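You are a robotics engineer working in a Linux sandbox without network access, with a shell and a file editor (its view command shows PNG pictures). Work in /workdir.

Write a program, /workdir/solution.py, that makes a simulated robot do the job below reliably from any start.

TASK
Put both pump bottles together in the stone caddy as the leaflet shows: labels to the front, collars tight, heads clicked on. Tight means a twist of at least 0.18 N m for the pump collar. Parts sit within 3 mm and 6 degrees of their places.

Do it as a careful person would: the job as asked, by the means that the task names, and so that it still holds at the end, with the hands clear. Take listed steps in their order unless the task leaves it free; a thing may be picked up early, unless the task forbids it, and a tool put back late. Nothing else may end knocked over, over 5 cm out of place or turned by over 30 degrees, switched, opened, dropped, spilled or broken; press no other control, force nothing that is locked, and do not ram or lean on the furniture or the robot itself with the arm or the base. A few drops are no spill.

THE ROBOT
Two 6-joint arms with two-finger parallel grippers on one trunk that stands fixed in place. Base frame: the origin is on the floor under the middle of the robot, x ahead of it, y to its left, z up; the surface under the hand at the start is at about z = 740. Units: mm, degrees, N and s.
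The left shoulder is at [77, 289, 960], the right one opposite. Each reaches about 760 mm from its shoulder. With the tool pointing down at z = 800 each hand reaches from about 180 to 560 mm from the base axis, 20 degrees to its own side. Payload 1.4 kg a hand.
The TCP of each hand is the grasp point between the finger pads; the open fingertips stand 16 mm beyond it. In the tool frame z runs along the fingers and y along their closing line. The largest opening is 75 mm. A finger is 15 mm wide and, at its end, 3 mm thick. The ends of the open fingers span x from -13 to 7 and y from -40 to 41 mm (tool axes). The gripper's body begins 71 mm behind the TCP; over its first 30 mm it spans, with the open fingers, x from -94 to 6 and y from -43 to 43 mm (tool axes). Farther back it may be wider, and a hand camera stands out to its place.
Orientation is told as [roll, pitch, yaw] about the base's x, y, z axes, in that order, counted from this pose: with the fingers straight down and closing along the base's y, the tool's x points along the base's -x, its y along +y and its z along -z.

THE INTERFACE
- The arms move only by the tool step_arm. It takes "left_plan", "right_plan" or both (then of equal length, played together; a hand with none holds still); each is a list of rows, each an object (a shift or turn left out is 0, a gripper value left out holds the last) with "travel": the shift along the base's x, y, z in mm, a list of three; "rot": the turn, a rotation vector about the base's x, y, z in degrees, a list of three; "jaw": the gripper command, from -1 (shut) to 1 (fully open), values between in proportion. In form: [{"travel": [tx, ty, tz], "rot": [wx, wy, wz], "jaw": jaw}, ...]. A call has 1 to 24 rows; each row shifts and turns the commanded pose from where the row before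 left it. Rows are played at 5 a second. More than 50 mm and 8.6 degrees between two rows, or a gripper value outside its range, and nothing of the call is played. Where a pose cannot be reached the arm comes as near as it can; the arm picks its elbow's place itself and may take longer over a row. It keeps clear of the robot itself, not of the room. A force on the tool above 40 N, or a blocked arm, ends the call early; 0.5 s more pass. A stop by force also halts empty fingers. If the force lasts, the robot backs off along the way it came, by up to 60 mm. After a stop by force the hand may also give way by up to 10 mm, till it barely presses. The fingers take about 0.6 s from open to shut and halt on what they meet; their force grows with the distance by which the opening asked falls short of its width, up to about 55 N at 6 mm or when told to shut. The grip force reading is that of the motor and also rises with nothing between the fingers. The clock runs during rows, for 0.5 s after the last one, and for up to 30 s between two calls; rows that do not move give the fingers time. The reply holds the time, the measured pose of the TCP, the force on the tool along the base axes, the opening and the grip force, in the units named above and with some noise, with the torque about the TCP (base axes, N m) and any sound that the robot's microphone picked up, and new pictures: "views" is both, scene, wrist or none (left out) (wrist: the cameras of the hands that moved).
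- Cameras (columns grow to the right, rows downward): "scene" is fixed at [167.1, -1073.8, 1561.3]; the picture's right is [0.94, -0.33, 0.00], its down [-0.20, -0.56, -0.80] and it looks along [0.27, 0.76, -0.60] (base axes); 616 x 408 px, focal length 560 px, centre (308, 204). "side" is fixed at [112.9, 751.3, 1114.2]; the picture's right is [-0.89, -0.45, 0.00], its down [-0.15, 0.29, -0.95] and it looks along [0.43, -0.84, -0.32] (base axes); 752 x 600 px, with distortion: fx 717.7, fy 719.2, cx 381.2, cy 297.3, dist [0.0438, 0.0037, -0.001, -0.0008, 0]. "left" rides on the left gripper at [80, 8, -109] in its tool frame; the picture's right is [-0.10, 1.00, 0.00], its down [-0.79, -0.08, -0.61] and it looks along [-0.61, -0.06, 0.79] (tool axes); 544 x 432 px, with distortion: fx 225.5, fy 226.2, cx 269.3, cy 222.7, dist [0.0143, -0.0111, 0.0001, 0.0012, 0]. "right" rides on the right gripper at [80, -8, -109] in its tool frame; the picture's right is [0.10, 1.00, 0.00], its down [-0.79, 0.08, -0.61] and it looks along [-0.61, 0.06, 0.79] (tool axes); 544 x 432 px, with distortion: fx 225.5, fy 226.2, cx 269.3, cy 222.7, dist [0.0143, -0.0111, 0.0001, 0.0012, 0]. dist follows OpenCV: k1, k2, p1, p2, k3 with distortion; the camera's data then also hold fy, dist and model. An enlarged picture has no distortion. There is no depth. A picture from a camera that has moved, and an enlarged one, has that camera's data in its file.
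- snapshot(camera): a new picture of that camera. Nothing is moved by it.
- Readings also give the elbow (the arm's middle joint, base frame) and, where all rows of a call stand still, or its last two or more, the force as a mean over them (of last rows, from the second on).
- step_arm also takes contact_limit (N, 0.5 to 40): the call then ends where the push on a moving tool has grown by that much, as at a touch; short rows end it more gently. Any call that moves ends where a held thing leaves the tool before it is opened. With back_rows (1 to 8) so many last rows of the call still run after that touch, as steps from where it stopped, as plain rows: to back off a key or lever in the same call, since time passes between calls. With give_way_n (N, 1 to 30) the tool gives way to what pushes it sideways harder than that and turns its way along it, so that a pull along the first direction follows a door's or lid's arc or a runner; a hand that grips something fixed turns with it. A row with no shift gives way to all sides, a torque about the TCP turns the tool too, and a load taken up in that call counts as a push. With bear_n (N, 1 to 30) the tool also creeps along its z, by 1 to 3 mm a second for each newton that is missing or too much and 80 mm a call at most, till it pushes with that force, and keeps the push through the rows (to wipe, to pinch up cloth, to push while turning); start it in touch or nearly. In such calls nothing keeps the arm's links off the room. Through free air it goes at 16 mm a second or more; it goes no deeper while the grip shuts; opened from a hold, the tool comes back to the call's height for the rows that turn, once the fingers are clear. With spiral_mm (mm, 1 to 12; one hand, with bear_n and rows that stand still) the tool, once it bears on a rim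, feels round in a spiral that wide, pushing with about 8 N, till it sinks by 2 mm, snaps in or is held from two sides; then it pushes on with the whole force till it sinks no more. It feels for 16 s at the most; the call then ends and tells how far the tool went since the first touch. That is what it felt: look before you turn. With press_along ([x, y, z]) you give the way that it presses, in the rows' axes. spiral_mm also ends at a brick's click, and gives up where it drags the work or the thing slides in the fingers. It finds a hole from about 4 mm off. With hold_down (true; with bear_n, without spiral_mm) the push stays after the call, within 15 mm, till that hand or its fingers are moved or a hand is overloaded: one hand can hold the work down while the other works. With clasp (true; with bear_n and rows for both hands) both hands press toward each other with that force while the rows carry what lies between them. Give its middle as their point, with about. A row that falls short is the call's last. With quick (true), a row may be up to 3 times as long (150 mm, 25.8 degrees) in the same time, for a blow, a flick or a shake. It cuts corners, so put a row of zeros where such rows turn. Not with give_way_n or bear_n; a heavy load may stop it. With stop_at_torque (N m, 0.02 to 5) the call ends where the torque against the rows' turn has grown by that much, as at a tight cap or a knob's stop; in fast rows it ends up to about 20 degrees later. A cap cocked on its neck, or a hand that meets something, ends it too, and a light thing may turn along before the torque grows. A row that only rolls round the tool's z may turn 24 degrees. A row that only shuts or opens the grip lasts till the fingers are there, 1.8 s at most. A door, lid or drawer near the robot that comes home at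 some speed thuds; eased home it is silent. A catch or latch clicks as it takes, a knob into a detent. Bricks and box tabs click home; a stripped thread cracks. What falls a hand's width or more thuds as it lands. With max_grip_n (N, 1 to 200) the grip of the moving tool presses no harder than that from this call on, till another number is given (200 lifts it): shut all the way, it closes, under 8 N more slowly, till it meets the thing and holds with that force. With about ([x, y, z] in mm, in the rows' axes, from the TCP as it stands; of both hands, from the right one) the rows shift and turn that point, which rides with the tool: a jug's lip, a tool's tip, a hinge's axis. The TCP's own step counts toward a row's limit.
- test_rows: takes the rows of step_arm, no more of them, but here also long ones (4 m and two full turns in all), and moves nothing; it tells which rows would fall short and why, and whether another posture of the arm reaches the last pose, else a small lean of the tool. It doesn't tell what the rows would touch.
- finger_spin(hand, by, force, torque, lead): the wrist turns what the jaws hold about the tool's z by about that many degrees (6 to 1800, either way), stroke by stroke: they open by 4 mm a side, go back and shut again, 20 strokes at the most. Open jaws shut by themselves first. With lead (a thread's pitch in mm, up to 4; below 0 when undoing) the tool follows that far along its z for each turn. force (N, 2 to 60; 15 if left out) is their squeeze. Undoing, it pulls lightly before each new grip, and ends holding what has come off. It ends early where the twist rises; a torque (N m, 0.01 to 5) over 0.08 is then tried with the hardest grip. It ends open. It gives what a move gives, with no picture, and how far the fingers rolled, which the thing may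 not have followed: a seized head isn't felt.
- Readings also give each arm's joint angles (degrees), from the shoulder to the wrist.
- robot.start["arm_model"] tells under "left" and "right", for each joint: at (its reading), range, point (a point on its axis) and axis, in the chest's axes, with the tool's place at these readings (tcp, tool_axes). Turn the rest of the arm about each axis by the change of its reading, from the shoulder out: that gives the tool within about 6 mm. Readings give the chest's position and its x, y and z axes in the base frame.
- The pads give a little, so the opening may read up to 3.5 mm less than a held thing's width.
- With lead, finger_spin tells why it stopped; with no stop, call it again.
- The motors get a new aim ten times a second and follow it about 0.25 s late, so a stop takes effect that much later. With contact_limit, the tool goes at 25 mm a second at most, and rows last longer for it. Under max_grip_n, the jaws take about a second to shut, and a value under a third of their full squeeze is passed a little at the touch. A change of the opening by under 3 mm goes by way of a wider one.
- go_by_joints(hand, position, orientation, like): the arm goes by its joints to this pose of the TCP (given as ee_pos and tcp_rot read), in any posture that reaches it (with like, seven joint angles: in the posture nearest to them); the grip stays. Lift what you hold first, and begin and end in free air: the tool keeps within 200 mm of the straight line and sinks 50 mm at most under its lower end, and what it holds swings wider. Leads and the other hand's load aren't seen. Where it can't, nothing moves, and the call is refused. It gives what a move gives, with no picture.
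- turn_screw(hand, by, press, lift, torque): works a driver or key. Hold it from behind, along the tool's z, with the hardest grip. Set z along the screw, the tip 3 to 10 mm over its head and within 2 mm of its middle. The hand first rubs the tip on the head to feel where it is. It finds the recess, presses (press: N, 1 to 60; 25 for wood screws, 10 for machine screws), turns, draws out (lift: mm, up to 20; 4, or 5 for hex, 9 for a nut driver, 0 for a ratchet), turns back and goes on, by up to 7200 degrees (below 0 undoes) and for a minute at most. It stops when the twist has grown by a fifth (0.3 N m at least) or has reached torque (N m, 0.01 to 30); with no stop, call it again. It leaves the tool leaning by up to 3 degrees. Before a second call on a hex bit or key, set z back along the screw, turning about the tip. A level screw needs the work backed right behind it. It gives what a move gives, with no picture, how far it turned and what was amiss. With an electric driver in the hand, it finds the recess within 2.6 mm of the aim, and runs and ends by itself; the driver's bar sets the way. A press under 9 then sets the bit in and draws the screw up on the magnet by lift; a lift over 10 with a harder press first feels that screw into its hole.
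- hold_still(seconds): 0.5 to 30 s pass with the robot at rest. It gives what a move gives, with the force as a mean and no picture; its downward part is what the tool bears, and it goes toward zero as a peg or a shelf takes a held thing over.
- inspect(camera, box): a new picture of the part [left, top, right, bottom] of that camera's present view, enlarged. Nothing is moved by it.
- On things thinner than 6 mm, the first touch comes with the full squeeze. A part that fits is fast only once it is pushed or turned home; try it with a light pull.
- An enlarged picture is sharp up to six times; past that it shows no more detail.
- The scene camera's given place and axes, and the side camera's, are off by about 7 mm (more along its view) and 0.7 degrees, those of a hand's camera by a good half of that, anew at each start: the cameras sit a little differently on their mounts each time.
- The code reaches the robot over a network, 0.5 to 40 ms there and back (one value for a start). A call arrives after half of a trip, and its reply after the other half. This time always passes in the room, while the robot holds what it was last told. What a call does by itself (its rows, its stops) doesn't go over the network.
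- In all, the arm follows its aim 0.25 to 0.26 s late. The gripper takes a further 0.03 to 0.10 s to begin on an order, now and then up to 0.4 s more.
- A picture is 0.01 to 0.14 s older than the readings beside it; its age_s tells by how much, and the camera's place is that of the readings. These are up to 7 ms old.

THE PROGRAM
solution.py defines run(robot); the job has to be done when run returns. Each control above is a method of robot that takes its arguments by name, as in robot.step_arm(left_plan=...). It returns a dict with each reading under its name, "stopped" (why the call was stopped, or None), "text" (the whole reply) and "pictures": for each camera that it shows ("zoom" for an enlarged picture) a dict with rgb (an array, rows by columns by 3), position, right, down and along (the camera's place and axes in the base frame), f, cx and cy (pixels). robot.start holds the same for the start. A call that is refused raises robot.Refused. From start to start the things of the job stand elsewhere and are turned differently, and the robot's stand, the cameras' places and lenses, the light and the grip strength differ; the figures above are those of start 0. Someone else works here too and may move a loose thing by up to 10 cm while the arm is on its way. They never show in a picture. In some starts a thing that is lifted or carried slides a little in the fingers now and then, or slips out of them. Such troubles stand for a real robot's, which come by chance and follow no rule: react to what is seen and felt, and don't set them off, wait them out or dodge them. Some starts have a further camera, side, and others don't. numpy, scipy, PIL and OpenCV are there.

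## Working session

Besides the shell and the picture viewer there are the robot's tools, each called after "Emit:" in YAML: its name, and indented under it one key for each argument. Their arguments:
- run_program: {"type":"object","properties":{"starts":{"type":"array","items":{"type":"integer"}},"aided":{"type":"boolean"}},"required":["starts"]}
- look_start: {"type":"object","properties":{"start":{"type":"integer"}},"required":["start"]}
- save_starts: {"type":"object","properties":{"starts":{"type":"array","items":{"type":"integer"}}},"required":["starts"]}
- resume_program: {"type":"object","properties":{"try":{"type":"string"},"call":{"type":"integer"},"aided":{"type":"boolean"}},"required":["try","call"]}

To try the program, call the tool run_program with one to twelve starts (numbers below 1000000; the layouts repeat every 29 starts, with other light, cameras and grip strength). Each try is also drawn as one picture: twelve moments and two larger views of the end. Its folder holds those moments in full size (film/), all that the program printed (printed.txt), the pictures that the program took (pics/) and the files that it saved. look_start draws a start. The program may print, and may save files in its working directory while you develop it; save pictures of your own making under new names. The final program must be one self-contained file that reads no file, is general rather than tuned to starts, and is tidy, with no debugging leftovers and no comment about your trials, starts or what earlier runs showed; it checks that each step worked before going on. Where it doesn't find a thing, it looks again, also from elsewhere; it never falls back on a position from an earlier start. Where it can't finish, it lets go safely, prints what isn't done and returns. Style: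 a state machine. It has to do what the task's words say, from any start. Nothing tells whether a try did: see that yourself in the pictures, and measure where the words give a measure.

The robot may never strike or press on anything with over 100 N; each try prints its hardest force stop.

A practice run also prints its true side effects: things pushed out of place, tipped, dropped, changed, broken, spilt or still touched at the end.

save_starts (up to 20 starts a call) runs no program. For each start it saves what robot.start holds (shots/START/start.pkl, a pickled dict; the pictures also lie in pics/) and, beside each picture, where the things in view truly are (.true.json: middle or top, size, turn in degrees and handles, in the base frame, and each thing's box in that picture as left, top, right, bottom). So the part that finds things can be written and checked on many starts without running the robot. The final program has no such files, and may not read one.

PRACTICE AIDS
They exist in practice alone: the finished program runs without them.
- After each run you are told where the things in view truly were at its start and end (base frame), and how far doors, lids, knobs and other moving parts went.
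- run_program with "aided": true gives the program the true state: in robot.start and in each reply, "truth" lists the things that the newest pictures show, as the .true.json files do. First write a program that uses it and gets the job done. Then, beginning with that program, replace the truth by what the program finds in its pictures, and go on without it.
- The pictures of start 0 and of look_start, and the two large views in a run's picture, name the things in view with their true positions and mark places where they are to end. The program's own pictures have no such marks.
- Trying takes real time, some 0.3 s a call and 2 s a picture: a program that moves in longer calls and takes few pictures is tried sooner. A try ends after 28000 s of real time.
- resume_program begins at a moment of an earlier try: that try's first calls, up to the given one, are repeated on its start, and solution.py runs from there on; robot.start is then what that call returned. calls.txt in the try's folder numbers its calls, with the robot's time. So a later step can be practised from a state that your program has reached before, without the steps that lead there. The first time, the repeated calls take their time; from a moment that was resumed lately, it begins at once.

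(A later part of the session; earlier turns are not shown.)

```bash
cd /workdir && sed -n 300,570p src/70_job.py
```

```text
            self.move = self.move._replace(goal=None, final=False)
            return self.carry
        if norm(rotvec(inv(before) @ thing.local)) > 5:
            return self.carry
        return self.insert if final else self.set_down

    def set_down(self):
        _, arm, thing, _, _, goal, _ = self.move
        self.rig.settle(arm, aloft(goal @ inv(thing.local), 7), tries=2)
        thing.loosen((1, 0.2, 1, 0.3, 2, 0.3), arm.tool.pose @ shift(*PAD))
        self.eyes.look(arm.camera, thing)
        self.rig.glide(arm, shift(z=-0.8) @ goal @ inv(thing.local), 0.1, touching=True)
        if thing.kind == "stand":
            self.rig.load(arm, -STAND_WEIGHT, thing.middle)
        self.release()
        place = thing.pose[:3, 3] if thing.kind == "stand" else thing.middle
        thing.put(None, resting(thing.kind, thing.settled()[1], place), (3, 3, 0.3, 0.3, 0.3, 4))
        if not self.sees(thing):
            raise self.lose(thing, "did not stay where it was put")
        return self.take_stock

    # ---- fitting

    def over_socket(self, height, offset=(0, 0), sway=0.0):
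        """The tool pose that holds the part at this height, in line with the mouth of its host till it is in."""
        thing = self.arm.held
        host, back = self.host(thing), inv(self.socket.pose)
        mouth = apply(back @ host.pose, [0, 0, host.blocks[-1].top])[:2] * (host.kind != "caddy")
        mouth *= np.clip((height - FITTINGS[thing.kind].gate + 16) / 8, 0, 1)
        turn = self.front if thing.kind in FACING else heading((back @ self.move.goal)[:3, X])
        return self.socket.pose @ shift(*(mouth + offset), height) @ spin(Z, turn + sway) @ inv(thing.local)

    def line_up(self, height, cameras):
        """Sees the part and its host in the same pictures, and holds the one over the other."""
        arm, thing = self.arm, self.arm.held
        host = self.host(thing)
        others = [part for part in self.stack[:2] if part is not host]
        self.rig.glide(arm, self.over_socket(height + 3))
        thing.loosen((0.5, 0.1, 0.5, 0.3, 1, 0.3), arm.tool.pose @ shift(*PAD))
        verdicts = [self.eyes.look(camera, host, thing, *others[1:], also=others[:1]) for camera in cameras]
        for part, seen in zip((host, thing), zip(*verdicts)):
            if verdict(seen) is False:
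                part.unsettle((0.8, 0.8, 0.6, 0.3, 0.3, 0.3))
                raise Setback(f"the {part.kind} is not seen where it should be")
        self.rig.settle(arm, self.over_socket(height))

    def circle_down(self, top, bottom, snags):
        """Lowers the part, circling so that it finds its way in; it ends in the middle.

        After snags it goes more slowly and in wider circles, and a bottle is turned to and fro as well.
        """
        kind, count = self.arm.held.kind, 24 if snags else 12
        turns = np.arange(1, count + 1) * 2 * math.pi / 4.4
        offsets = (0.5 + 0.6 * snags) * np.c_[np.cos(turns), np.sin(turns)] * (turns < turns[-1])[:, None]
        sways = min(3 * snags, 7) * (kind in BOTTLES) * np.sin(np.linspace(0, 4 * math.pi, count + 1)[1:])
        tools = [self.over_socket(*step) for step in zip(np.linspace(top, bottom, count + 1)[1:], offsets, sways)]
        self.rig.trace(self.arm, tools, 2.5 * (kind == "head"))

    def insert(self):
        """Lowers the part bit by bit; where it sits on a rim it is lifted, lined up again and circled more widely."""
        thing, caddy = self.arm.held, self.scene.pockets[self.side].parent
        fitting = FITTINGS[thing.kind]
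        caddy.unsettle((1, 1, 0, 0, 0, 0.5))
        self.line_up(fitting.clear + 12, self.cameras[:1])
        height, snags = fitting.gate + 3, 0
        self.line_up(height, self.cameras)
        for _ in range(12):
            lower = max(height - (7.5 if snags else 9), fitting.release)
            last = lower == fitting.release
            self.circle_down(height, lower, snags)
            caddy.unsettle((snags, snags, 0, 0, 0, snags / 2))
            if self.height(thing) < lower + 3 + last * min(snags, 2) and (thing.kind != "head" or self.click()):
                if last:
                    self.release()
                    return self.confirm
                height, snags = lower, 0
            elif snags < 4:
                height, snags = fitting.gate + 3 if thing.kind == "head" else self.height(thing) + 2.5, snags + 1
                thing.loosen((0.5, 0.2, 0.5, 1.5, 2.5, 1.5), self.arm.tool.pose @ shift(*PAD))
                thing.loosen((0, 0, 0, 0, 0, 3))
                self.line_up(height, self.cameras[::-1])
            else:
                break
        raise Setback(f"the {thing.kind} does not go in")

    def click(self):
        """Pushes the held head straight down its stem, harder and harder; True once it is heard to snap on."""
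        arm, head = self.arm, self.arm.held
        self.rig.glide(arm, self.over_socket(self.height(head)), 0.3, touching=True)
        for force in range(4, 30, 3):
            if head in self.clicked or self.rig.snapped:
                break
            self.rig.push(arm, arm.joints_for(self.over_socket(self.height(head))), -force, head.pose[:3, 3])
        self.rig.drive(arm, [arm.joints_for(self.over_socket(self.height(head)))], 0.2, touching=True)
        if self.rig.snapped:
            self.clicked.add(head)
        return head in self.clicked

    def press(self):
        """Turns a head that is on its stem to the front, and clicks it on if it is not yet."""
        self.click()
        self.release()
        return self.confirm

    def is_in_socket(self, thing, heights=None):
        """Measures how the part sits; False if it is not seen. A spring in its place is hidden by the barrel."""
        fitting = FITTINGS[thing.kind]
        heights = heights or [*np.arange(fitting.seat, fitting.gate + 4, 4)] + [SUNK_HEIGHT] * (thing.kind == "piston")
        seen = self.eyes.gauge(self.cameras, thing, self.socket, heights, self.stack[:1] or [self.host(thing)])
        return bool(seen) or (thing.kind == "spring" and self.height(thing) < fitting.seat + 1)

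    def is_seated(self, thing):
        return (abs(self.height(thing) - FITTINGS[thing.kind].seat) < (8 if thing.kind == "head" else 4)
                and angle(thing.pose[:3, Z], self.socket.pose[:3, Z]) < 6)

    def confirm(self):
        """Sees whether the part has come to rest in its place; if it seems not, looks again from elsewhere."""
        thing = self.part
        if not (self.is_in_socket(thing) and self.is_seated(thing)):
            thing.attach(None)
            self.look_at_socket(thing.kind)
            if not self.is_in_socket(thing):
                raise self.lose(thing, "is not seen in its place")
        if thing not in self.stack:
            if not self.is_seated(thing):
                thing.attach(None)
                if thing.kind == "piston" and self.height(thing) < SUNK_HEIGHT + 5:
                    raise self.lose(self.stack[-1], "is not under its piston")
                raise Setback(f"the {thing.kind} does not sit right")
            if thing.kind in BOTTLES and self.finder.is_misread(self.cameras, thing):
                thing.attach(None)
                thing.fronts = list(LETTERING[thing.kind].turns)
                raise Setback(f"the label of the {thing.kind} bottle is not at the front")
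            self.stack.append(thing)
            self.advance()
        if thing.kind == "head" and self.askew(thing) < 3 and (
                thing in self.clicked or self.height(thing) < FITTINGS["head"].seat + 1.2):
            self.fast.add(thing)
        return self.take_stock

    def twist(self, arc, at, degrees, torque, pace):
        """Turns the collar stroke by stroke along the arc of grips, from the one that the open hand is at.

        Returns the grip that the hand ends at, how far the collar turned, and whether the torque stopped it.
        """
        arm, hold, turned = self.arm, HOLDS["collar"][0], 0.0
        step = rotvec(arc[1] @ inv(arc[0]))[2]
        while True:
            falls = [shift(z=TIGHT_HEIGHT + 2.5 + THREAD_PITCH * step * index / 360) for index in range(len(arc))]
            postures = arm.joints_for(self.socket.pose @ falls @ arc)
            self.rig.drive(arm, postures[at::-1])
            self.rig.settle(arm, arm.tool_at(postures[0]), tries=2)
            self.rig.grip(arm, hold.force)
            if abs(arm.gap - hold.width) > 3:
                raise Setback("the fingers did not close on the collar")
            last = min(len(arc), 1 + math.ceil((degrees - turned) / abs(step)))
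            stopped = self.rig.drive(arm, postures[1:last], pace, touching=True, stop_at_torque=torque)
            at = norm(postures - arm.joints, axis=1).argmin()
            turned += abs(step) * (at if stopped else last - 1)
            self.rig.open(arm, hold.width + hold.room)
            if stopped or turned >= degrees - 1:
                return at, turned, "torque" in str(stopped)

    def tighten(self):
        """Screws the collar down till it holds the torque twice over; one that binds too high is undone again."""
        collar, hold = self.stack[-1], HOLDS["collar"][0]
        arm, arc, entries = self.planner.stroke(collar, self.socket.pose @ shift(z=TIGHT_HEIGHT + 2.5))

        def around(index, above):
            return self.socket.pose @ shift(z=TIGHT_HEIGHT + 2.5 + above) @ arc[index]

        self.travel(arm, arm.joints_for(around(entries[0], 70)), hold.width + hold.room)
        self.scene.pockets[self.side].parent.unsettle((1, 1, 0, 0, 0, 0.5))
        for above in (35, 0):
            if not verdict(self.eyes.look(arm.camera, self.socket, collar)):
                raise Setback("the collar is not seen where it should be")
            self.rig.glide(arm, around(entries[0], above))
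        self.eyes.look(arm.camera, collar)
        at, turned, tight = entries[0], 0.0, False
        for _ in range(4):
            if not tight and turned < 1.4 * THREAD_TURN:
                at, more, stopped = self.twist(arc, at, 1.5 * THREAD_TURN - turned, TIGHT_TORQUE, 0.8)
                at, last, tight = self.twist(arc, at, 24, TIGHT_TORQUE + 0.05, 0.2) if stopped else (at, 0, False)
                turned += more + last
        high = self.is_in_socket(collar, [TIGHT_HEIGHT, TIGHT_HEIGHT + 4]) and self.height(collar) > TIGHT_HEIGHT + 1.8
        if tight and high:
            at = len(arc) - 1 - self.twist(arc[::-1], len(arc) - 1 - at, turned + 120, 2 * TIGHT_TORQUE, 0.6)[0]
        way_out = entries[abs(entries - at).argmin()]
        way_back = np.linspace(at, way_out, 1 + abs(at - way_out)).round().astype(int)
        self.rig.drive(arm, arm.joints_for(around(way_back, 0)))
        self.rig.rise(arm, 70)
        if high or not tight:
            raise Setback("the collar did not come down tight")
        self.fast.add(collar)
        self.advance()
        return self.take_stock

    # ---- ending

    def recover(self):
        """Gets the hand clear, and takes stock of what it holds and of what lies where."""
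        arm, caddy = self.arm, self.scene.best("caddy")
        self.rig.relax(arm)
        self.rig.play(arm, [{}])
        if arm.held and arm.gap < EMPTY_GAP:
            self.lose(arm.held, "left the hand")
        if not arm.held and arm.squeezing:
            self.rig.open(arm, arm.gap + 12)
        self.lift()
        if caddy:
            caddy.unsettle((3, 3, 0, 0, 0, 1.5))
            if verdict([self.eyes.look(camera, caddy)[0] for camera in self.cameras]) is False:
                caddy.unsettle((12, 12, 0, 0, 0, 5))
                caddy.trust *= bool(verdict([self.eyes.look(camera, caddy)[0] for camera in self.cameras]))
        for camera in self.cameras[::-1]:
            self.finder.scan(self.rig.picture(camera))
        if not arm.held:
            return self.take_stock
        ready = self.eyes.find_held(arm) and self.scene.best("caddy") and not self.scene.unread()
        self.move = self.move._replace(goal=None, final=self.move.final and ready and self.planner.unrest < 1.5)
        return self.carry

    def review(self):
        """A last look at both bottles, with the hands out of the way."""
        self.travel(self.arm, self.arm.rest, FULL_GAP)
        for side, (bottle, *_, head) in self.stacks.items():
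            self.side = side
            head.unsettle((0.3, 0.3, 1, 0, 0, 2))
            seen = verdict([self.eyes.look(camera, head, bottle)[0] for camera in self.scene.fixed_cameras])
            if seen and self.askew(head) > 4.2:
                self.fast.remove(head)
                return self.take_stock
        return self.finish

    def finish(self):
        """Puts down what is held, takes the hands away, and tells what is not done."""
        for arm in (self.arm, self.scene.other(self.arm)):
            with contextlib.suppress(Setback, self.robot.Refused):
                if arm.held:
                    self.let_go(arm)
            with contextlib.suppress(Setback, self.robot.Refused):
                self.go(arm, arm.rest)
        undone = [f"the {kind} is not in place on the {side} side" for side, stack in self.stacks.items()
                  for kind in ("bottle", *PUMP_PARTS)[len(stack):]]
        undone += [f"the {part.kind} of the {side} bottle is not fast" for side, stack in self.stacks.items()
                   for part in stack if part.kind in ("collar", "head") and part not in self.fast]
        if self.scene.stand_goal() is not None:
            undone.append("the stand is not back in its place")
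        print("Not done: " + "; ".join(undone) + "." if undone else "Both pump bottles are put together.")

    def let_go(self, arm):
        """Lowers the held thing, over a free place if one can be reached, till it touches down."""
        with contextlib.suppress(Setback):
            move = self.planner.replan(self.move._replace(goal=None, final=False), None)
            if move:
                self.travel(arm, arm.joints_for(aloft(move.goal @ move.grip, HOVER)))
        clearance = apply(arm.held.pose, arm.held.shape.points)[:, 2].min() - TABLE
        self.rig.glide(arm, shift(z=-clearance) @ arm.tool.pose, touching=True, contact_limit=20)
        self.release()


def run(robot):
    Job(robot).run()
```

```bash
cd /workdir && cat src/60_find.py
```

```text
# ---------------------------------------------------------------------------- searching

WORK_AREA = np.array([[245.0, -740.0], [900.0, 450.0]])
CELLS = box(range(260, 800, 20), range(-700, 441, 20), [TABLE + 12])
LEAFLET_PLACES = box(range(560, 900, 6), range(-420, 320, 6), [TABLE])
LEAFLET_ATTITUDES = spin(Z, np.arange(-112, -67, 2.0)) @ spin(X, -30)

# The tone of each kind, and the range of its lightness against the table.
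LOOKS = {
    "caddy": ("grey", -1.5, -0.25), "stand": ("warm", -2, 0.2), "amber": ("warm", -2, 0.2), "green": ("green", -2.5, 0),
    "barrel": ("grey", -0.35, 1), "spring": ("grey", -0.9, -0.1), "piston": ("blue", -2, 0.2),
    "collar": ("grey", -3, -0.7), "head": ("grey", -3, -0.7),
}
Guess = namedtuple("Guess", "value kind placed")
UNSURE = -0.15  # the evidence of a pixel that tells nothing, between -1 for bare table and 1 for the right tone
OVERHANG = 24  # the pixels by which a thing may jut out of a picture


def patch(xs, ys, zs):
    """A grid of points, half a millimetre apart, on a face."""
    axes = [np.arange(low, high + 0.1, 0.5) for low, high in (xs, ys, zs)]
    return np.stack(np.meshgrid(*axes, indexing="ij"), -1).squeeze()


# Where a thing is lettered, the normal of that face, and the turns after which its outline is the same.
Lettering = namedtuple("Lettering", "points normal turns")
LETTERING = {"caddy": Lettering(patch((-80, 80), (-41, -33), (31, 31)), UP, (0, 180)),
             **dict.fromkeys(BOTTLES, Lettering(patch((-12, 12), (-25, -25), (46, 71)), (0, -1, 0), (0, 90, 180, 270)))}


class Finder:
    """Finds things by their colour against the table, and tells them apart by their outline.

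    Unseen is, for each cell of the table, the chance that a thing there has been overlooked.
    """

    def __init__(self, eyes):
        self.eyes, self.rig, self.scene, self.belief = eyes, eyes.rig, eyes.scene, eyes.belief
        self.leaflet = self.scene.enlist("leaflet")
        self.leaflet_votes = np.zeros((len(LEAFLET_ATTITUDES), len(LEAFLET_PLACES)))
        self.unseen = np.ones(len(CELLS))

    def likeliest(self, lost):
        """Where to look next: a free cell that is little seen, near the other things or where one was lost."""
        def nearness(things):
            return np.max([np.exp(-(norm((CELLS - thing.middle)[:, :2], axis=1) / 170) ** 4) for thing in things], 0)

        across, behind, _ = apply(inv(self.leaflet.pose), CELLS).T
        free = self.scene.distances(np.c_[CELLS, np.full(len(CELLS), 10)], self.scene.obstacles()) > 0
        odds = nearness(self.scene.known()) + (4 * nearness(lost) if lost else 0)
        odds *= self.unseen * free * ((behind < 0) | (abs(across) > 230))
        neighbours = norm(CELLS[:, None] - CELLS, axis=2) < 45
        best = np.argmax(odds * (neighbours @ odds))
        self.unseen[neighbours[best]] /= 2
        return CELLS[best]

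    def scan(self, wide):
        """Checks the known things in a wide picture, and looks closely at whatever else is on the table."""
        camera = wide.camera
        ground = wide.on_level(np.indices(wide.smooth.shape[:2]).T.swapaxes(0, 1)[..., ::-1], TABLE + 10)
        scales = wide.f / apply(inv(camera.pose), ground)[..., 2].clip(40)
        area = ((ground[..., :2] > WORK_AREA[0]) & (ground[..., :2] < WORK_AREA[1])).all(-1)
        table = area & ~self.cover(wide, self.scene.known())
        if table.sum() < 2000:
            return
        cells = wide.project(CELLS)
        self.unseen *= 1 - wide.showing(table * np.minimum(scales, 0.8)).sample(cells[None])[0] * wide.holds(cells, 15)
        tones, light = wide.tones(table)
        coloured = np.any(list(tones.values()), axis=0)
        tones["grey"] |= ~coloured & (morph(light, cv2.MORPH_BLACKHAT, 20 * np.median(scales[table])) > 0.2)
        for tone in ("warm", "green", "blue"):
            rim = morph(tones[tone], cv2.MORPH_DILATE, 7) & tones["grey"]
            tones[tone], tones["grey"] = tones[tone] | rim, tones["grey"] & ~rim
        bare = area & ~morph(coloured | tones["grey"], cv2.MORPH_DILATE, 3) & (light > -0.5)
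        unchecked = [thing for thing in self.scene.known(*LOOKS) if thing.parent is None]
        for _ in range(30):
            for thing in [thing for thing in unchecked if self.eyes.doubt(camera, thing) < 5]:
                unchecked.remove(thing)
                self.check(wide, tones, thing)
            cover = self.cover(wide, [thing for thing in self.scene.known() if thing not in unchecked])
            blobs = [(size, tone, blob) for tone, mask in tones.items()
                     for size, blob in self.blobs(mask & area, bare, cover, scales)]
            if not blobs:
                break
            _, tone, blob = max(blobs, key=lambda each: each[0])
            picture = self.rig.picture(camera, ground[blob], 18)
            guesses = self.guesses(picture, wide, tone, blob, bare & table, cover) if picture else []
            if not any(self.adopt(picture, guess, unchecked) for guess in guesses[:2]):
                area &= ~blob
        self.scene.anchor()

    def cover(self, picture, things):
        """The part of the picture that the arms and these things fill."""
        mask = np.zeros(picture.smooth.shape[:2], np.uint8)
        for thing in things:
            mask |= picture.silhouette(thing.shape, thing.pose, 4 + 3 * thing.shape.rough)
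        for arm in self.scene.arms:
            own = picture.camera is arm.camera
            for shape, placed in arm.outlines():
                mask |= picture.silhouette(shape, placed, 3 if own else 15)
            for *centre, radius in [] if own else place_balls(inv(picture.camera.pose), arm.balls(arm.joints, arm.gap)):
                if centre[2] > 60:
                    cv2.circle(mask, picture.pixels(np.array(centre)).astype(int).tolist(),
                               int((radius + 10) * picture.f / centre[2]), 1, -1)
        return mask > 0

    @staticmethod
    def blobs(mask, table, cover, scales):
        """The patches of the mask that have the bulk of a thing and table around them, with their area."""
        _, labels = cv2.connectedComponents(morph(mask & ~cover, cv2.MORPH_CLOSE, 3).astype(np.uint8))
        sizes = np.bincount(labels.ravel(), (scales ** -2.0).ravel())
        thick = cv2.distanceTransform((labels > 0).astype(np.uint8), cv2.DIST_L2, 3) > np.maximum(4.5 * scales, 1.5)
        for label in np.unique(labels[thick]):
            blob = labels == label
            around = morph(blob, cv2.MORPH_DILATE, 9) & ~morph(blob, cv2.MORPH_DILATE, 5)
            shown = around & ~cover
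            if sizes[label] < 45000 and (shown & table).sum() > 0.15 * around.sum() + 0.35 * shown.sum():
                yield sizes[label], blob

    def guesses(self, picture, wide, tone, blob, bare, cover):
        """What the patch may be and how it would lie, the best guess first."""
        middle = np.argwhere(blob).mean(0)[::-1]
        scale = picture.scale_at(wide.on_level(middle, TABLE + 20))
        factor = min(1.0, 1 / scale)
        small = picture.reduced(factor)
        near, bare, cover = (small.adopt(wide, mask) for mask in (blob, bare, cover))
        if not bare.any():
            return []
        tones, light = small.tones(bare)
        unsure = cover | np.any([mask for name, mask in tones.items() if name != tone], axis=0)
        found = []
        for kind, (own_tone, darkest, lightest) in LOOKS.items():
            shape = SHAPES[kind]
            if own_tone != tone:
                continue
            mask = picture.coils(scale).reduced(factor).smooth > 0.5 if kind == "spring" else tones[tone]
            mask = morph(mask, cv2.MORPH_CLOSE, 4)
            evidence = np.where(unsure | (mask & ~morph(near, cv2.MORPH_DILATE, 16)), UNSURE, 2.0 * mask - 1)
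            options = []
            for down in RESTS[kind] if self.scene.lost(kind) else RESTS[kind][:1]:
                for turn in range(0, 360, 10):
                    attitude = spin(Z, turn) @ pose(swing(down, -UP))
                    value, placed = self.match(small, evidence, kind, attitude, wide, middle)
                    options.append(Guess(value * (1 if down is RESTS[kind][0] else 0.97), kind, placed))
            best = max(options, key=lambda guess: guess.value)
            inside = small.silhouette(shape, best.placed)
            shown = inside & ~unsure
            filled = best.value > 0.4 * inside.sum() and mask[shown].sum() > 0.65 * shown.sum()
            if filled and darkest < np.median(light[shown]) < lightest:
                found.append(best)
        return sorted(found, key=lambda guess: -guess.value)

    @staticmethod
    def match(picture, evidence, kind, attitude, wide, pixel):
        """Slides a thing over the table, from the ray through a pixel of the wide picture, to the most evidence."""
        shape = SHAPES[kind]
        height = apply(resting(kind, attitude, np.zeros(2)), shape.middle)[2]
        middle = wide.on_level(pixel, height)
        inside = picture.silhouette(shape, resting(kind, attitude, middle))
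        outside = morph(inside, cv2.MORPH_DILATE, 7)
        left, top, width, high = cv2.boundingRect(outside.astype(np.uint8))
        if not width:
            return 0.0, resting(kind, attitude, middle)
        template = (1.5 * inside - 0.5 * outside)[top:top + high, left:left + width]
        padded = np.pad(evidence.astype(np.float32), OVERHANG, constant_values=UNSURE)
        _, value, _, corner = cv2.minMaxLoc(cv2.matchTemplate(padded, template.astype(np.float32), cv2.TM_CCORR))
        pixel = picture.project(middle) + corner - (left, top) - OVERHANG
        return value, resting(kind, attitude, picture.on_level(pixel, height))

    def adopt(self, picture, guess, unchecked):
        """Takes a guess for true if its edges bear it out: as a known thing seen anew, a lost one, or a new one."""
        camera, shape = picture.camera, SHAPES[guess.kind]
        middle = apply(guess.placed, shape.middle)
        carry = carried(inv(shift(*middle)) @ guess.placed)
        slack = math.sqrt(np.trace(self.belief.spread(None, camera)[3:, 3:]))
        spread = carry @ variances((2, 2, 2, slack, slack, 5)) @ carry.T
        along = carry[:, :3] @ (middle - camera.pose[:3, 3]) * (0.01 + 0.015 * slack)
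        placed = inv(camera.pose) @ guess.placed
        fit = Fit(picture, shape, placed, spread + np.outer(along, along),
                  self.scene.occlusion(camera, guess.kind, middle, unchecked)).best()
        if fit.match < 0.65 or fit.share < 0.45:
            return False
        twins = [thing for thing in unchecked if thing.kind == guess.kind
                 and norm(thing.middle - middle) < 10 + 4 * self.eyes.doubt(camera, thing)]
        if twins and fit.match < shape.clear:
            return False
        thing = min(twins or self.scene.lost(guess.kind) or [self.scene.enlist(guess.kind)],
                    key=lambda each: norm(each.middle - middle))
        placed = placed @ screw(fit.step)
        if twins:
            unchecked.remove(thing)
            turn = heading((inv(camera.pose @ placed) @ thing.pose)[:3, X])
            placed = placed @ spin(Z, turn)
        else:
            attitude = spin(Z, rotvec(camera.pose @ placed @ inv(guess.placed))[2]) @ guess.placed
            thing.put(None, resting(guess.kind, attitude, middle), (40, 40, 0.3, 0.3, 0.3, 8))
            thing.trust, thing.fronts = 0, list(LETTERING[guess.kind].turns) if guess.kind in LETTERING else [0]
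        self.belief.expect(camera, thing, placed, (1.5, 1.5, 0.03 * norm(placed[:3, 3]), 90, 90, 90),
                           pose(swing(UP, inv(placed)[:3, 3] - shape.middle), shape.middle))
        thing.trust = min(thing.trust + 1, FULL_TRUST)
        if self.eyes.sight(picture, thing):
            self.read_front(picture, thing)
        if fit.match < shape.clear:
            thing.unsettle((0.08 * shape.radius, 0.08 * shape.radius, 0, 0, 0, 3))
        return True

    def check(self, wide, tones, thing):
        """Looks closely at a thing unless it is well known and its colour still shows where it should."""
        shown = wide.silhouette(thing.shape, thing.pose) & ~self.cover(wide, set(self.scene.known()) - {thing})
        if shown.sum() < 25:
            return
        if thing.trust >= FULL_TRUST and thing.is_read and tones[LOOKS[thing.kind][0]][shown].mean() > 0.5:
            return
        picture = self.eyes.close_up(wide.camera, [thing], 0.4)
        seen = picture and self.eyes.sight(picture, thing)
        if seen:
            thing.trust = min(thing.trust + 1, FULL_TRUST)
            self.read_front(picture, thing)
        elif seen is False:
            thing.trust -= 1 if tones[LOOKS[thing.kind][0]][shown].mean() > 0.15 else FULL_TRUST

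    def read_front(self, picture, thing):
        """Narrows down which side of the thing is lettered, and turns its frame to match."""
        for turn in list(thing.fronts):
            if thing.is_read:
                break
            lettered = self.is_lettered(picture, thing, turn)
            if lettered:
                thing.fronts = [turn]
            elif lettered is False:
                thing.fronts.remove(turn)
        if thing.is_read:
            thing.turn_frame(thing.fronts.pop())
            thing.fronts = [0]

    def is_misread(self, cameras, bottle):
        """Whether new pictures show a label on another side of the bottle, or its front blank."""
        pictures = filter(None, (self.eyes.close_up(camera, [bottle]) for camera in cameras))
        seen = {(turn == 0, self.is_lettered(picture, bottle, turn))
                for picture in pictures for turn in LETTERING[bottle.kind].turns}
        return (True, True) not in seen and ((True, False) in seen or (False, True) in seen)

    def is_lettered(self, picture, thing, turn):
        """True if the side at this turn shows pale strokes, False if it shows bare tinted glass, else None."""
        lettering = LETTERING[thing.kind]
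        placed = inv(picture.camera.pose) @ thing.pose @ spin(Z, turn)
        local = apply(placed, lettering.points)
        pixels, few = picture.pixels(local), local[::8, ::8].reshape(-1, 3)
        hidden = self.scene.occlusion(picture.camera, thing.kind, thing.middle, [thing])
        if angle(-few.mean(0), placed[:3, :3] @ lettering.normal) > 75 or picture.scale_at(thing.middle) < 1.2 \
                or not picture.holds(pixels).all() or hidden(few).mean() > 0.1:
            return None
        logs = np.log(picture.sample(pixels) + BLACK_LEVEL)
        tint = np.ptp(logs, axis=2)
        strokes = ((morph(logs.min(2), cv2.MORPH_TOPHAT, 11) > 0.15) & (tint < 0.7)).mean()
        if strokes < 0.03 and np.median(tint) > 0.25 and thing.kind in BOTTLES:
            return False
        return True if strokes > 0.16 else None

    def place_leaflet(self, wide):
        """Votes for the places where the leaflet's outline would have edges on it and print within."""
        steps = np.linspace(0.03, 0.97, 16)
        sides = [(np.c_[420 * steps - 210, 0 * steps, 0 * steps + z], (0, 0, way)) for z, way in ((9, -1), (307, 1))]
        sides += [(np.c_[0 * steps + 210 * way, 0 * steps, 307 * steps], (way, 0, 0)) for way in (-1, 1)]
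        inner, outer = (np.vstack([points + step * np.array(way) for points, way in sides]) for step in (-7, 7))
        face = box(range(-180, 181, 45), [0], range(40, 281, 40))
        light = np.log(wide.smooth[..., 2] + BLACK_LEVEL)
        printed = cv2.blur((morph(light, cv2.MORPH_BLACKHAT, 7) > 0.15).astype(np.float32), (15, 15))
        shown = 1 - self.cover(wide, self.scene.known(*LOOKS)).astype(np.float32)
        layers = wide.showing(cv2.merge([morph(light, cv2.MORPH_CLOSE, 3), np.minimum(10 * printed, 1), shown]))
        for attitude, votes in zip(LEAFLET_ATTITUDES, self.leaflet_votes):
            pixels = [wide.project(LEAFLET_PLACES[:, None] + apply(attitude, each)) for each in (inner, outer, face)]
            within, without, sheet = (layers.sample(each) * wide.holds(each)[..., None] for each in pixels)
            step = (within - without)[..., 0]
            edges = np.clip(np.maximum(step, -0.3 * step) / 0.15, 0, 1) * within[..., 2] * without[..., 2]
            votes += (edges.mean(1) * (sheet[..., 1] * sheet[..., 2]).mean(1)) ** 2
        turn, place = np.unravel_index(self.leaflet_votes.argmax(), self.leaflet_votes.shape)
        self.leaflet.local, self.leaflet.trust = shift(*LEAFLET_PLACES[place]) @ LEAFLET_ATTITUDES[turn], FULL_TRUST
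```

```bash
cd /workdir && W=170 dev/R 042_start2135 270 330 | cut -c1-190
```

```text
(no output)
```

```bash
cd /workdir && grep -h SETBACK runs/04[012]_start*/log.txt | sed 's/^[0-9. ]*//' | cut -c1-110 | sort | uniq -c | sort -rn | head -30; grep -h "Setback" runs/041_start*/printed.txt | sort | uniq -c | sort -rn
```

```text
      1 [90 t93 c56] SETBACK carry the right hand was held back
      1 [88 t83 c49] SETBACK set_down the stand did not stay where it was put
      1 [82 t82 c51] SETBACK set_down the right arm does not reach
      1 [475 t585 c114] SETBACK approach the collar is not where it was
      1 [324 t362 c97] SETBACK insert the barrel is not seen where it should be
      1 [308 t354 c94] SETBACK insert the barrel is not seen where it should be
      1 [288 t309 c79] SETBACK approach the spring is not where it was
      1 [280 t307 c116] SETBACK set_down the stand did not stay where it was put
      1 [172 t182 c86] SETBACK approach the amber is not where it was
      1 [150 t156 c77] SETBACK approach the amber is not where it was
      1 [150 t148 c84] SETBACK approach the spring is not where it was
      1 [132 t134 c75] SETBACK approach the spring is not where it was
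      1 [109 t107 c59] SETBACK approach the spring is not where it was
      1 [102 t93 c55] SETBACK approach the right hand was held back
      2 Setback in approach: the head is not where it was.
      2 Setback in approach: the amber is not where it was.
      1 Setback in set_down: the barrel did not stay where it was put.
      1 Setback in carry: the right arm was stopped: stopped in row 19 (right hand): the held thing left the tool; the commanded pose is now the measured one.
      1 Setback in carry: the left arm was stopped: stopped in row 1 (left hand): the held thing left the tool; the commanded pose is now the measured one.
```

```bash
cd /workdir && cat dev/R; cat dev/B; ls dev; wc -l runs/042_start2135/log.txt; sed -n 225,340p runs/042_start2135/log.txt | cut -c1-200
```

```text
#!/bin/bash
# R run_start from to [regex]
W=${W:-200} /workdir/dev/L $1 "${4:-.}" | awk -v a=$2 -v b=$3 '{n=substr($1,2)+0; if (n>=a && n<=b) print}'
#!/bin/bash
cd /workdir; python dev/build.py dev/wrap.py dev/state.py dev/trace.py "$@"
B
L
R
aid.py
build.py
errs.py
fake.py
fault.py
faults.json
layouts.py
ld.py
lg.py
lib.py
lint.py
mon.sh
mont.py
ov.sh
ovs.py
params.json
params.py
shapefit.py
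springs.py
state.py
sub.py
t.py
t1.py
top.py
trace.py
truecam.py
truecam2.py
wrap.py
yaw.py
454 runs/042_start2135/log.txt
[123 t111 c71] == approach
[124 t124 c71]     right 2 rows [  6.   -2.9 -33. ]  -> [ 760.4 -322.1  803.9] F [-3.4  0.1  1.3] T [-0.04, 0.07, -0.05] gap 26.8 0.0  right joints allow a turn about the tool's z of: [120.0, -110.0]
[125 t124 c71]   fit 67 right spring m0.91 s1.00 x2 step [ 0.3 -0.7 -1.  -0.   0.1  0.1] scale 8.4
[125 t124 c71]        spring at [ 763.  -324.1  752.9] tilt 0.1 yaw 56.2 TRUE d=[ 6.  -5.1 -0.1] tilt 0 yaw 158.0
[126 t126 c71]     right 2 rows [  0.5   0.  -11.9]  -> [ 763.3 -321.4  799. ] F [-9.2  0.7  1.9] T [0.0, -0.07, 0.0] gap 26.8 0.0  right joints allow a turn about the tool's z of: [120.0, -110.0]
[127 t126 c72]   fit 68 right spring m0.17 s1.00 x2 step [ 0.6 -0.   0.4 -0.   0.1 -0.2] scale 9.7
[128 t127 c72]     right 2 rows [ -0.9  -0.2 -10.2]  -> [ 759.6 -321.1  784.3] F [ 4.7 -0.1 -0.8] T [0.01, 0.06, 0.0] gap 26.8 0.0  right joints allow a turn about the tool's z of: [120.0, -110.0]
[129 t128 c72]     right 1 rows [ 0.6 -0.3  0.5]  -> [ 760.1 -321.9  784. ] F [ 5.4  0.1 -0.5] T [0.03, 0.03, -0.01] gap 26.8 0.0  right joints allow a turn about the tool's z of: [120.0, -110.0]
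[130 t128 c72]     right 1 rows [0.4 0.1 0.6]  -> [ 760.1 -321.9  784.1] F [ 5.4 -0.3  0.5] T [0.01, 0.04, -0.03] gap 26.8 0.0  right joints allow a turn about the tool's z of: [120.0, -110.0]
[131 t129 c72]     right 1 rows [0.4 0.1 0.6]  -> [ 760.2 -321.7  783.8] F [ 7.9 -0.1 -2. ] T [-0.01, 0.04, -0.01] gap 26.8 0.0  right joints allow a turn about the tool's z of: [120.0, -110.0]
[132 t130 c72]     right 3 rows [  0.4  -0.2 -16.3]  -> [ 764.7 -321.8  777. ] F [ 1.2 -0.1 -0.7] T [-0.04, -0.06, -0.07] gap 26.8 0.0  right joints allow a turn about the tool's z of: [120.0, -110.0]
[133 t130 c72]   fit 69 right spring m0.88 s1.00 x5 step [ 0.3  0.  -1.4 -0.1  0.   1.1] scale 9.7
[133 t130 c72]        spring at [ 763.4 -323.8  752.9] tilt 0.1 yaw 57.3 TRUE d=[ 6.4 -4.8 -0.1] tilt 0 yaw 158.0
[134 t131 c72]     right 1 rows [-1.2  0.2 -7.7]  -> [ 760.9 -321.8  761.9] F [-6.1  0.6  1.2] T [-0.01, -0.02, -0.02] gap 26.8 0.1  right joints allow a turn about the tool's z of: [120.0, -110.0]
[135 t132 c72]     right 1 rows [0.2 0.1 0.9]  -> [ 761.1 -321.4  762.9] F [ 4.1 -0.5 -0.1] T [0.0, 0.02, -0.02] gap 26.8 0.1  right joints allow a turn about the tool's z of: [120.0, -110.0]
[135 t132 c72] == grasp
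[136 t134 c72]     right 1 rows [0 0 0] {'max_grip_n': 10} -> [ 761.4 -320.9  762.5] F [ 5.1 -0.9 -0.8] T [0.06, 0.07, -0.02] gap 16.1 9.0  right joints allow a turn about the tool's z of: [120.0, -11
[137 t135 c72]     right 4 rows [-0.   1.  38.8]  -> [ 759.5 -320.1  795.5] F [-4.1 -0.4  0.2] T [-0.01, 0.03, -0.02] gap 16.1 9.5  right joints allow a turn about the tool's z of: [120.0, -110.0]
[138 t135 c73]   fit 70 right spring m0.92 s0.91 x1 step [ 1.2 -0.7 -0.1 -0.4  0.2  2.5] scale 8.9
[138 t135 c73]        spring at [ 761.  -322.6  784. ] tilt 1.1 yaw 59.8 TRUE d=[  2.   -3.6 -10. ] tilt 1 yaw 159.0
[138 t135 c73] == carry
[139 t140 c73]     right 18 rows [-305.   360.3    5.3]  -> [453.1  35.6 802.7] F [-1.1 -1.8 -1.2] T [-0.06, 0.01, 0.06] gap 16.1 8.4  right joints allow a turn about the tool's z of: [110.0, -120.0]
[140 t140 c73]   fit 71 right spring m0.96 s0.91 x0 step [ 0.2 -0.6 -0.1  0.1  0.   0.8] scale 9.2
[140 t140 c73]        spring at [457.   45.8 796.1] tilt 0.9 yaw 89.2 TRUE d=[6.  2.8 6.1] tilt 1 yaw -172.0
[140 t140 c73] == set_down
[141 t142 c73]     right 4 rows [ -1.    1.1 -34.3]  -> [455.8  39.6 773.8] F [-0.7 -2.1 -0.1] T [0.05, -0.01, 0.08] gap 16.0 9.1  right joints allow a turn about the tool's z of: [110.0, -130.0]
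[142 t142 c73]     right 1 rows [-1.2 -0.1 -2.6]  -> [453.8  40.4 770.7] F [ 1.3  2.3 -1.3] T [-0.02, -0.02, -0.01] gap 16.0 8.7  right joints allow a turn about the tool's z of: [110.0, -130.0]
[143 t142 c74]   fit 72 right spring m0.96 s0.92 x5 step [-0.1  0.6 -2.   1.1  0.2  0.5] scale 9.3
[143 t142 c74]        spring at [457.4  50.3 761.6] tilt 0.5 yaw 86.5 TRUE d=[3.4 3.3 4.6] tilt 1 yaw -173.0
[144 t144 c74]     right 3 rows [-0.3 -0.3 -7.3]  -> [455.4  41.4 765.9] F [-1.8 -1.8  2.6] T [0.0, 0.05, 0.06] gap 16.0 9.3  right joints allow a turn about the tool's z of: [110.0, -130.0]
[145 t145 c74]     right 1 rows [0 0 0]  -> [454.9  41.4 765.9] F [-0.4  0.   1.6] T [0.04, 0.0, -0.02] gap 25.3 0.1  right joints allow a turn about the tool's z of: [110.0, -130.0]
[146 t146 c74]     right 4 rows [ 1.8  2.1 44.1]  -> [455.2  42.8 805.9] F [ 0.6  0.  -3.7] T [0.03, -0.04, 0.04] gap 25.3 0.1  right joints allow a turn about the tool's z of: [110.0, -130.0]
[147 t146 c75]   fit 73 right spring m0.84 s1.00 x4 step [-0.6  0.   5.6 -0.3 -0.5  1. ] scale 6.1
[147 t146 c75]        spring at [459.2  50.5 753.1] tilt 0.1 yaw 87.1 TRUE d=[3.2 2.5 0.1] tilt 0 yaw -174.0
[147 t146 c75] == choose
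[147 t146 c77] MOVE amber amber left hold 1 cost 3.43 final True lean 78.0 from [766.  56. 794.] to [608.  36.] pick [-15.  75.  48. -23.  15.   2.]
[147 t146 c77] == approach
[148 t152 c77]     right 14 rows [-220.5 -373.6  196.3]  -> [ 237.2 -331.3 1000.9] F [ 1.5 -0.2  0. ] T [-0.06, -0.03, -0.06] gap 25.3 0.0  right joints allow a turn about the tool's z of: [130.0, -13
[149 t156 c77]     left 16 rows [ 525.7 -259.6 -104.9]  -> [760.4  72.8 895.9] F [-6.2  1.2  0.9] T [0.04, 0.09, 0.0] gap 44.2 0.1  left joints allow a turn about the tool's z of: [110.0, -120.0]
[150 t156 c77]   fit 74 left amber m0.31 s0.59 x4 step [ 11.  -17.2   1.9  -1.4  -0.7  -0.3] scale 3.0
[150 t156 c77] SETBACK approach the amber is not where it was
[150 t156 c77] == recover
[152 t158 c77]     left 1 rows [0 0 0]  -> [759.2  73.2 892.8] F [ 4.3 -2.9 -1.7] T [-0.01, -0.01, 0.03] gap 44.2 0.1  left joints allow a turn about the tool's z of: [110.0, -120.0]
[153 t159 c77]     left 4 rows [-0.8  0.3 37.7]  -> [758.6  72.3 930.8] F [ 5.  -0.8 -1. ] T [0.03, 0.0, 0.0] gap 44.2 0.0  left joints allow a turn about the tool's z of: [110.0, -120.0]
[154 t159 c77]   fit 75 side caddy m1.00 s1.00 x0 step [ 1.4 -0.8  0.7  0.   0.1  0.1] scale 3.6
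[154 t159 c77]        caddy at [604.6 -15.1 755.8] tilt 0.1 yaw -93.5 TRUE d=[ 4.6 -3.1 -0.2] tilt 0 yaw -94.0
[156 t159 c78]   blob side grey [ 294. -238.] 32209 [('caddy', 13503, 0), ('collar', 1433, 0), ('head', 1106, 0)]
[157 t159 c79]   blob side warm [771.  69.] 777 [('amber', 1776, 90)]
[159 t159 c80]   blob scene grey [315. 289.] 9440 [('caddy', 21187, 0)]
[160 t159 c81]   blob scene grey [ 459. -634.] 965 [('collar', 1392, 0), ('head', 1225, 0)]
[161 t159 c81]   blob scene warm [768.  57.] 449 []
[162 t159 c82]   blob scene grey [ 678. -250.] 54 []
[163 t159 c82]   blob scene grey [683.  94.] 41 []
[165 t159 c83]   blob left grey [ 857. -225.] 217 []
[165 t159 c83] KNOWN {'amber': 1} lea[1001   27]t3 cad[604 -15]t3 sta[ 476 -471]t3 gre[667 252]t3 bar[ 548 -221]t3 col[497 176]t3 hea[448 312]t3 bar[ 558 -410]t3 col[439 -28]t3 hea[559 259]t3 pis[ 419
[165 t159 c83] == search
[166 t169 c83]     left 15 rows [-523.9  258.5   71.4]  -> [ 235.3  330.  1004.5] F [ 2.1  0.1 -0.1] T [-0.04, -0.03, -0.07] gap 44.2 0.1  left joints allow a turn about the tool's z of: [130.0, -130.
[167 t173 c83]     right 16 rows [368.8 307.8 -72.9]  -> [600.7 -24.9 929.7] F [-5.6 -2.9 -1.5] T [-0.02, 0.05, 0.0] gap 74.8 0.0  right joints allow a turn about the tool's z of: [30.0, -40.0]
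[169 t173 c84]   blob right warm [781.  78.] 2252 [('amber', 5032, 0)]
[169 t173 c84]   fit 76 right amber m0.95 s0.92 x0 step [ 0.8  0.7 -0.8  0.5  0.  -0.1] scale 4.0
[169 t173 c84]        amber at [766.9  57.4 794. ] tilt 0.1 yaw 32.5 TRUE d=[ 6.9 -1.6 -0. ] tilt 0 yaw -57.0
[169 t173 c84] KNOWN {} lea[1001   27]t3 cad[604 -15]t3 sta[ 476 -471]t3 gre[667 253]t3 bar[ 548 -221]t3 col[497 176]t3 hea[448 312]t3 bar[ 558 -410]t3 col[439 -28]t3 hea[559 260]t3 pis[ 419 -142]t3 p
[169 t173 c84] == choose
[169 t173 c85] MOVE amber amber left hold 0 cost 2.88 final True lean 78.0 from [767.  57. 794.] to [608.  37.] pick [-15.  76.  46. -21.  16.   2.]
[169 t173 c85] == approach
[170 t179 c85]     right 16 rows [-368.3 -306.9   73.1]  -> [ 236.9 -330.4 1003.2] F [2.3 0.  0.7] T [-0.03, -0.02, 0.0] gap 74.8 0.0  right joints allow a turn about the tool's z of: [130.0, -130.0]
[171 t182 c85]     left 16 rows [ 527.6 -258.8 -108.7]  -> [761.   73.3 897.1] F [ 6.5 -1.4 -0.9] T [-0.01, 0.14, 0.03] gap 48.1 0.1  left joints allow a turn about the tool's z of: [110.0, -120.0]
[172 t182 c86]   fit 77 left amber m0.33 s0.58 x4 step [  9.4 -18.6   2.2  -1.2  -0.6  -0.1] scale 3.1
[172 t182 c86] SETBACK approach the amber is not where it was
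[172 t182 c86] == recover
[174 t184 c86]     left 1 rows [0 0 0]  -> [760.2  73.9 894. ] F [ 3.9 -1.3 -0.5] T [-0.01, 0.0, 0.04] gap 48.1 0.0  left joints allow a turn about the tool's z of: [110.0, -120.0]
[175 t186 c86]     left 4 rows [-0.7  0.5 37.3]  -> [760.2  74.7 934.1] F [10.5 -3.1 -1.8] T [0.0, 0.02, 0.08] gap 48.1 0.0  left joints allow a turn about the tool's z of: [110.0, -120.0]
[176 t186 c86]   fit 78 side caddy m1.00 s1.00 x0 step [ 1.6 -1.   0.7  0.   0.1  0. ] scale 3.6
[176 t186 c86]        caddy at [604.7 -15.  755.8] tilt 0.1 yaw -93.5 TRUE d=[ 4.7 -3.  -0.2] tilt 0 yaw -94.0
[178 t186 c87]   blob side warm [771.  69.] 781 [('amber', 1765, 90)]
[179 t186 c87]   blob side grey [680. 198.] 26 []
[180 t186 c88]   blob side grey [460. 266.] 28 []
[182 t186 c89]   blob scene grey [315. 287.] 9552 [('caddy', 21133, 0), ('collar', 1591, 0)]
[183 t186 c90]   blob scene grey [ 387. -610.] 761 [('collar', 1386, 0), ('head', 1235, 0)]
[184 t186 c90]   blob scene warm [767.  57.] 449 []
[185 t186 c90]   blob scene grey [ 681. -249.] 58 []
[186 t186 c91] KNOWN {'amber': 1} lea[1001   27]t3 cad[604 -14]t3 sta[ 476 -471]t3 gre[667 252]t3 bar[ 548 -221]t3 col[497 176]t3 hea[448 312]t3 bar[ 558 -410]t3 col[439 -28]t3 hea[559 259]t3 pis[ 419
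[186 t186 c91] == search
[187 t194 c91]     left 15 rows [-525.5  256.1   68.1]  -> [ 235.9  329.8 1001.4] F [ 3.1 -1.   1.9] T [0.03, -0.02, 0.05] gap 48.1 0.1  left joints allow a turn about the tool's z of: [130.0, -130.0]
[188 t199 c91]     right 18 rows [ 320.4  345.2 -102.1]  -> [553.6  13.3 901.3] F [-1.8 -1.7  0.3] T [0.01, 0.03, -0.02] gap 74.8 0.1  right joints allow a turn about the tool's z of: [70.0, -20.0]
[190 t199 c92]   blob right grey [335. -21.] 7108 [('collar', 2152, 0), ('head', 1805, 0)]
[191 t199 c92]   blob right warm [785.  68.] 2409 [('amber', 4408, 90)]
[191 t199 c92]   fit 79 right amber m0.73 s1.00 x1 step [ 2.5 -0.1  2.4 -0.1  0.   0. ] scale 3.8
[191 t199 c92]        amber at [793.8  74.4 765. ] tilt 90.0 yaw -2.5 TRUE d=[ 33.8  15.4 -29. ] tilt 0 yaw -57.0
[191 t199 c93] KNOWN {} lea[1001   27]t3 cad[604 -14]t3 sta[ 476 -471]t3 gre[667 253]t3 bar[ 548 -221]t3 col[497 176]t3 hea[448 312]t3 bar[ 558 -410]t3 col[439 -28]t3 hea[559 259]t3 pis[ 419 -142]t3 p
[191 t199 c93] == choose
[191 t199 c94] MOVE green green left hold 0 cost 0.53 final True lean 56.0 from [667. 253. 794.] to [601. -67.] pick [ 2. 47. 84. -4. 23. 17.]
[191 t199 c94] == approach
[192 t206 c94]     right 18 rows [-320.4 -344.9  101.4]  -> [ 236.9 -329.4 1002.2] F [2.1 0.  1.7] T [-0.04, 0.03, 0.03] gap 74.8 0.1  right joints allow a turn about the tool's z of: [130.0, -130.0]
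[193 t209 c95]     left 12 rows [ 426.2  -63.9 -106.7]  -> [659.4 267.7 896.7] F [-5.5  0.6  1. ] T [0.01, 0.05, 0.0] gap 48.1 0.1  left joints allow a turn about the tool's z of: [100.0, -130.0]
[194 t209 c95]   fit 80 left green m0.94 s0.76 x7 step [17.5  1.8 -0.5 -0.3 -0.7  0.4] scale 2.8
[194 t209 c95]        green at [666.8 251.8 794.1] tilt 0.1 yaw -113.8 TRUE d=[ 3.8 -3.2  0.1] tilt 0 yaw -114.0
[195 t211 c95]     left 3 rows [ -3.3 -16.  -13.2]  -> [656.4 250.6 882.9] F [1.5 0.7 0.9] T [0.0, 0.01, 0.0] gap 48.1 0.1  left joints allow a turn about the tool's z of: [100.0, -130.0]
[196 t212 c95]     left 3 rows [  0.6   0.  -25.1]  -> [658.  251.2 858. ] F [-0.3  0.3  0.6] T [-0.02, 0.05, 0.03] gap 48.1 0.2  left joints allow a turn about the tool's z of: [100.0, -130.0]
[197 t212 c95]   fit 81 left green m0.91 s0.98 x1 step [-0.8  0.2  0.   0.   0.2  0.6] scale 2.8
[197 t212 c95]        green at [666.9 251.9 794.1] tilt 0.1 yaw -113.3 TRUE d=[ 3.9 -3.1  0.1] tilt 0 yaw -114.0
[198 t213 c95]     left 1 rows [ 0.2  0.2 -3.1]  -> [657.9 250.9 853.9] F [-6.9  0.8  1.9] T [-0.04, -0.02, -0.03] gap 48.1 0.0  left joints allow a turn about the tool's z of: [100.0, -130.0]
[198 t213 c95] == grasp
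[199 t214 c95]     left 1 rows [0 0 0] {'max_grip_n': 55} -> [659.6 250.6 855.2] F [1.3 0.7 0.9] T [-0.01, 0.05, -0.05] gap 31.6 54.9  left joints allow a turn about the tool's z of: [100.0, -130.0]
[200 t215 c95]     left 4 rows [ 1.4 -0.3 40.7]  -> [658.9 249.7 893. ] F [ 0.2 -0.3 -2.2] T [-0.01, -0.09, 0.01] gap 31.6 55.1  left joints allow a turn about the tool's z of: [100.0, -130.0]
[201 t215 c95]   fit 82 left green m0.88 s0.90 x1 step [ 1.   2.   0.9  0.6 -0.4  1.1] scale 2.6
[201 t215 c95]        green at [666.2 250.3 832.7] tilt 0.7 yaw -112.3 TRUE d=[ 4.2 -3.7  1.7] tilt 1 yaw -113.0
[201 t215 c95] == carry
[202 t218 c95]     left 13 rows [ -70.7 -321.5   17. ]  -> [589.5 -70.9 910.5] F [-5.3  4.7 -0.2] T [-0.01, 0.0, -0.04] gap 31.6 55.0  left joints allow a turn about the tool's z of: [140.0, -90.0]
[203 t218 c95]   fit 83 left green m0.85 s0.89 x0 step [ 0.1  0.2  0.  -0.1  0.   0.2] scale 2.7
[203 t218 c95]        green at [601.8 -66.7 845.1] tilt 0.6 yaw -92.7 TRUE d=[ 1.8 -5.7  4.1] tilt 1 yaw -94.0
[203 t218 c95] == insert
[204 t219 c95]     left 1 rows [ 0.3  0.1 -3.8]  -> [589.8 -71.3 906.7] F [-6.1  4.7 -0.7] T [-0.06, 0.0, 0.0] gap 31.6 54.7  left joints allow a turn about the tool's z of: [140.0, -90.0]
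[205 t219 c95]   fit 84 left caddy m1.00 s0.46 x3 step [ 4.9 -3.1  2.4  0.  -0.9  0.3] scale 2.5
[205 t219 c95]        caddy at [603.8 -15.3 755.8] tilt 0.1 yaw -93.4 TRUE d=[ 3.8 -3.3 -0.2] tilt 0 yaw -94.0
[205 t219 c96]   fit 85 left green m0.80 s0.90 x0 step [-0.1  0.  -0.1 -0.1  0.1  0. ] scale 2.2
```

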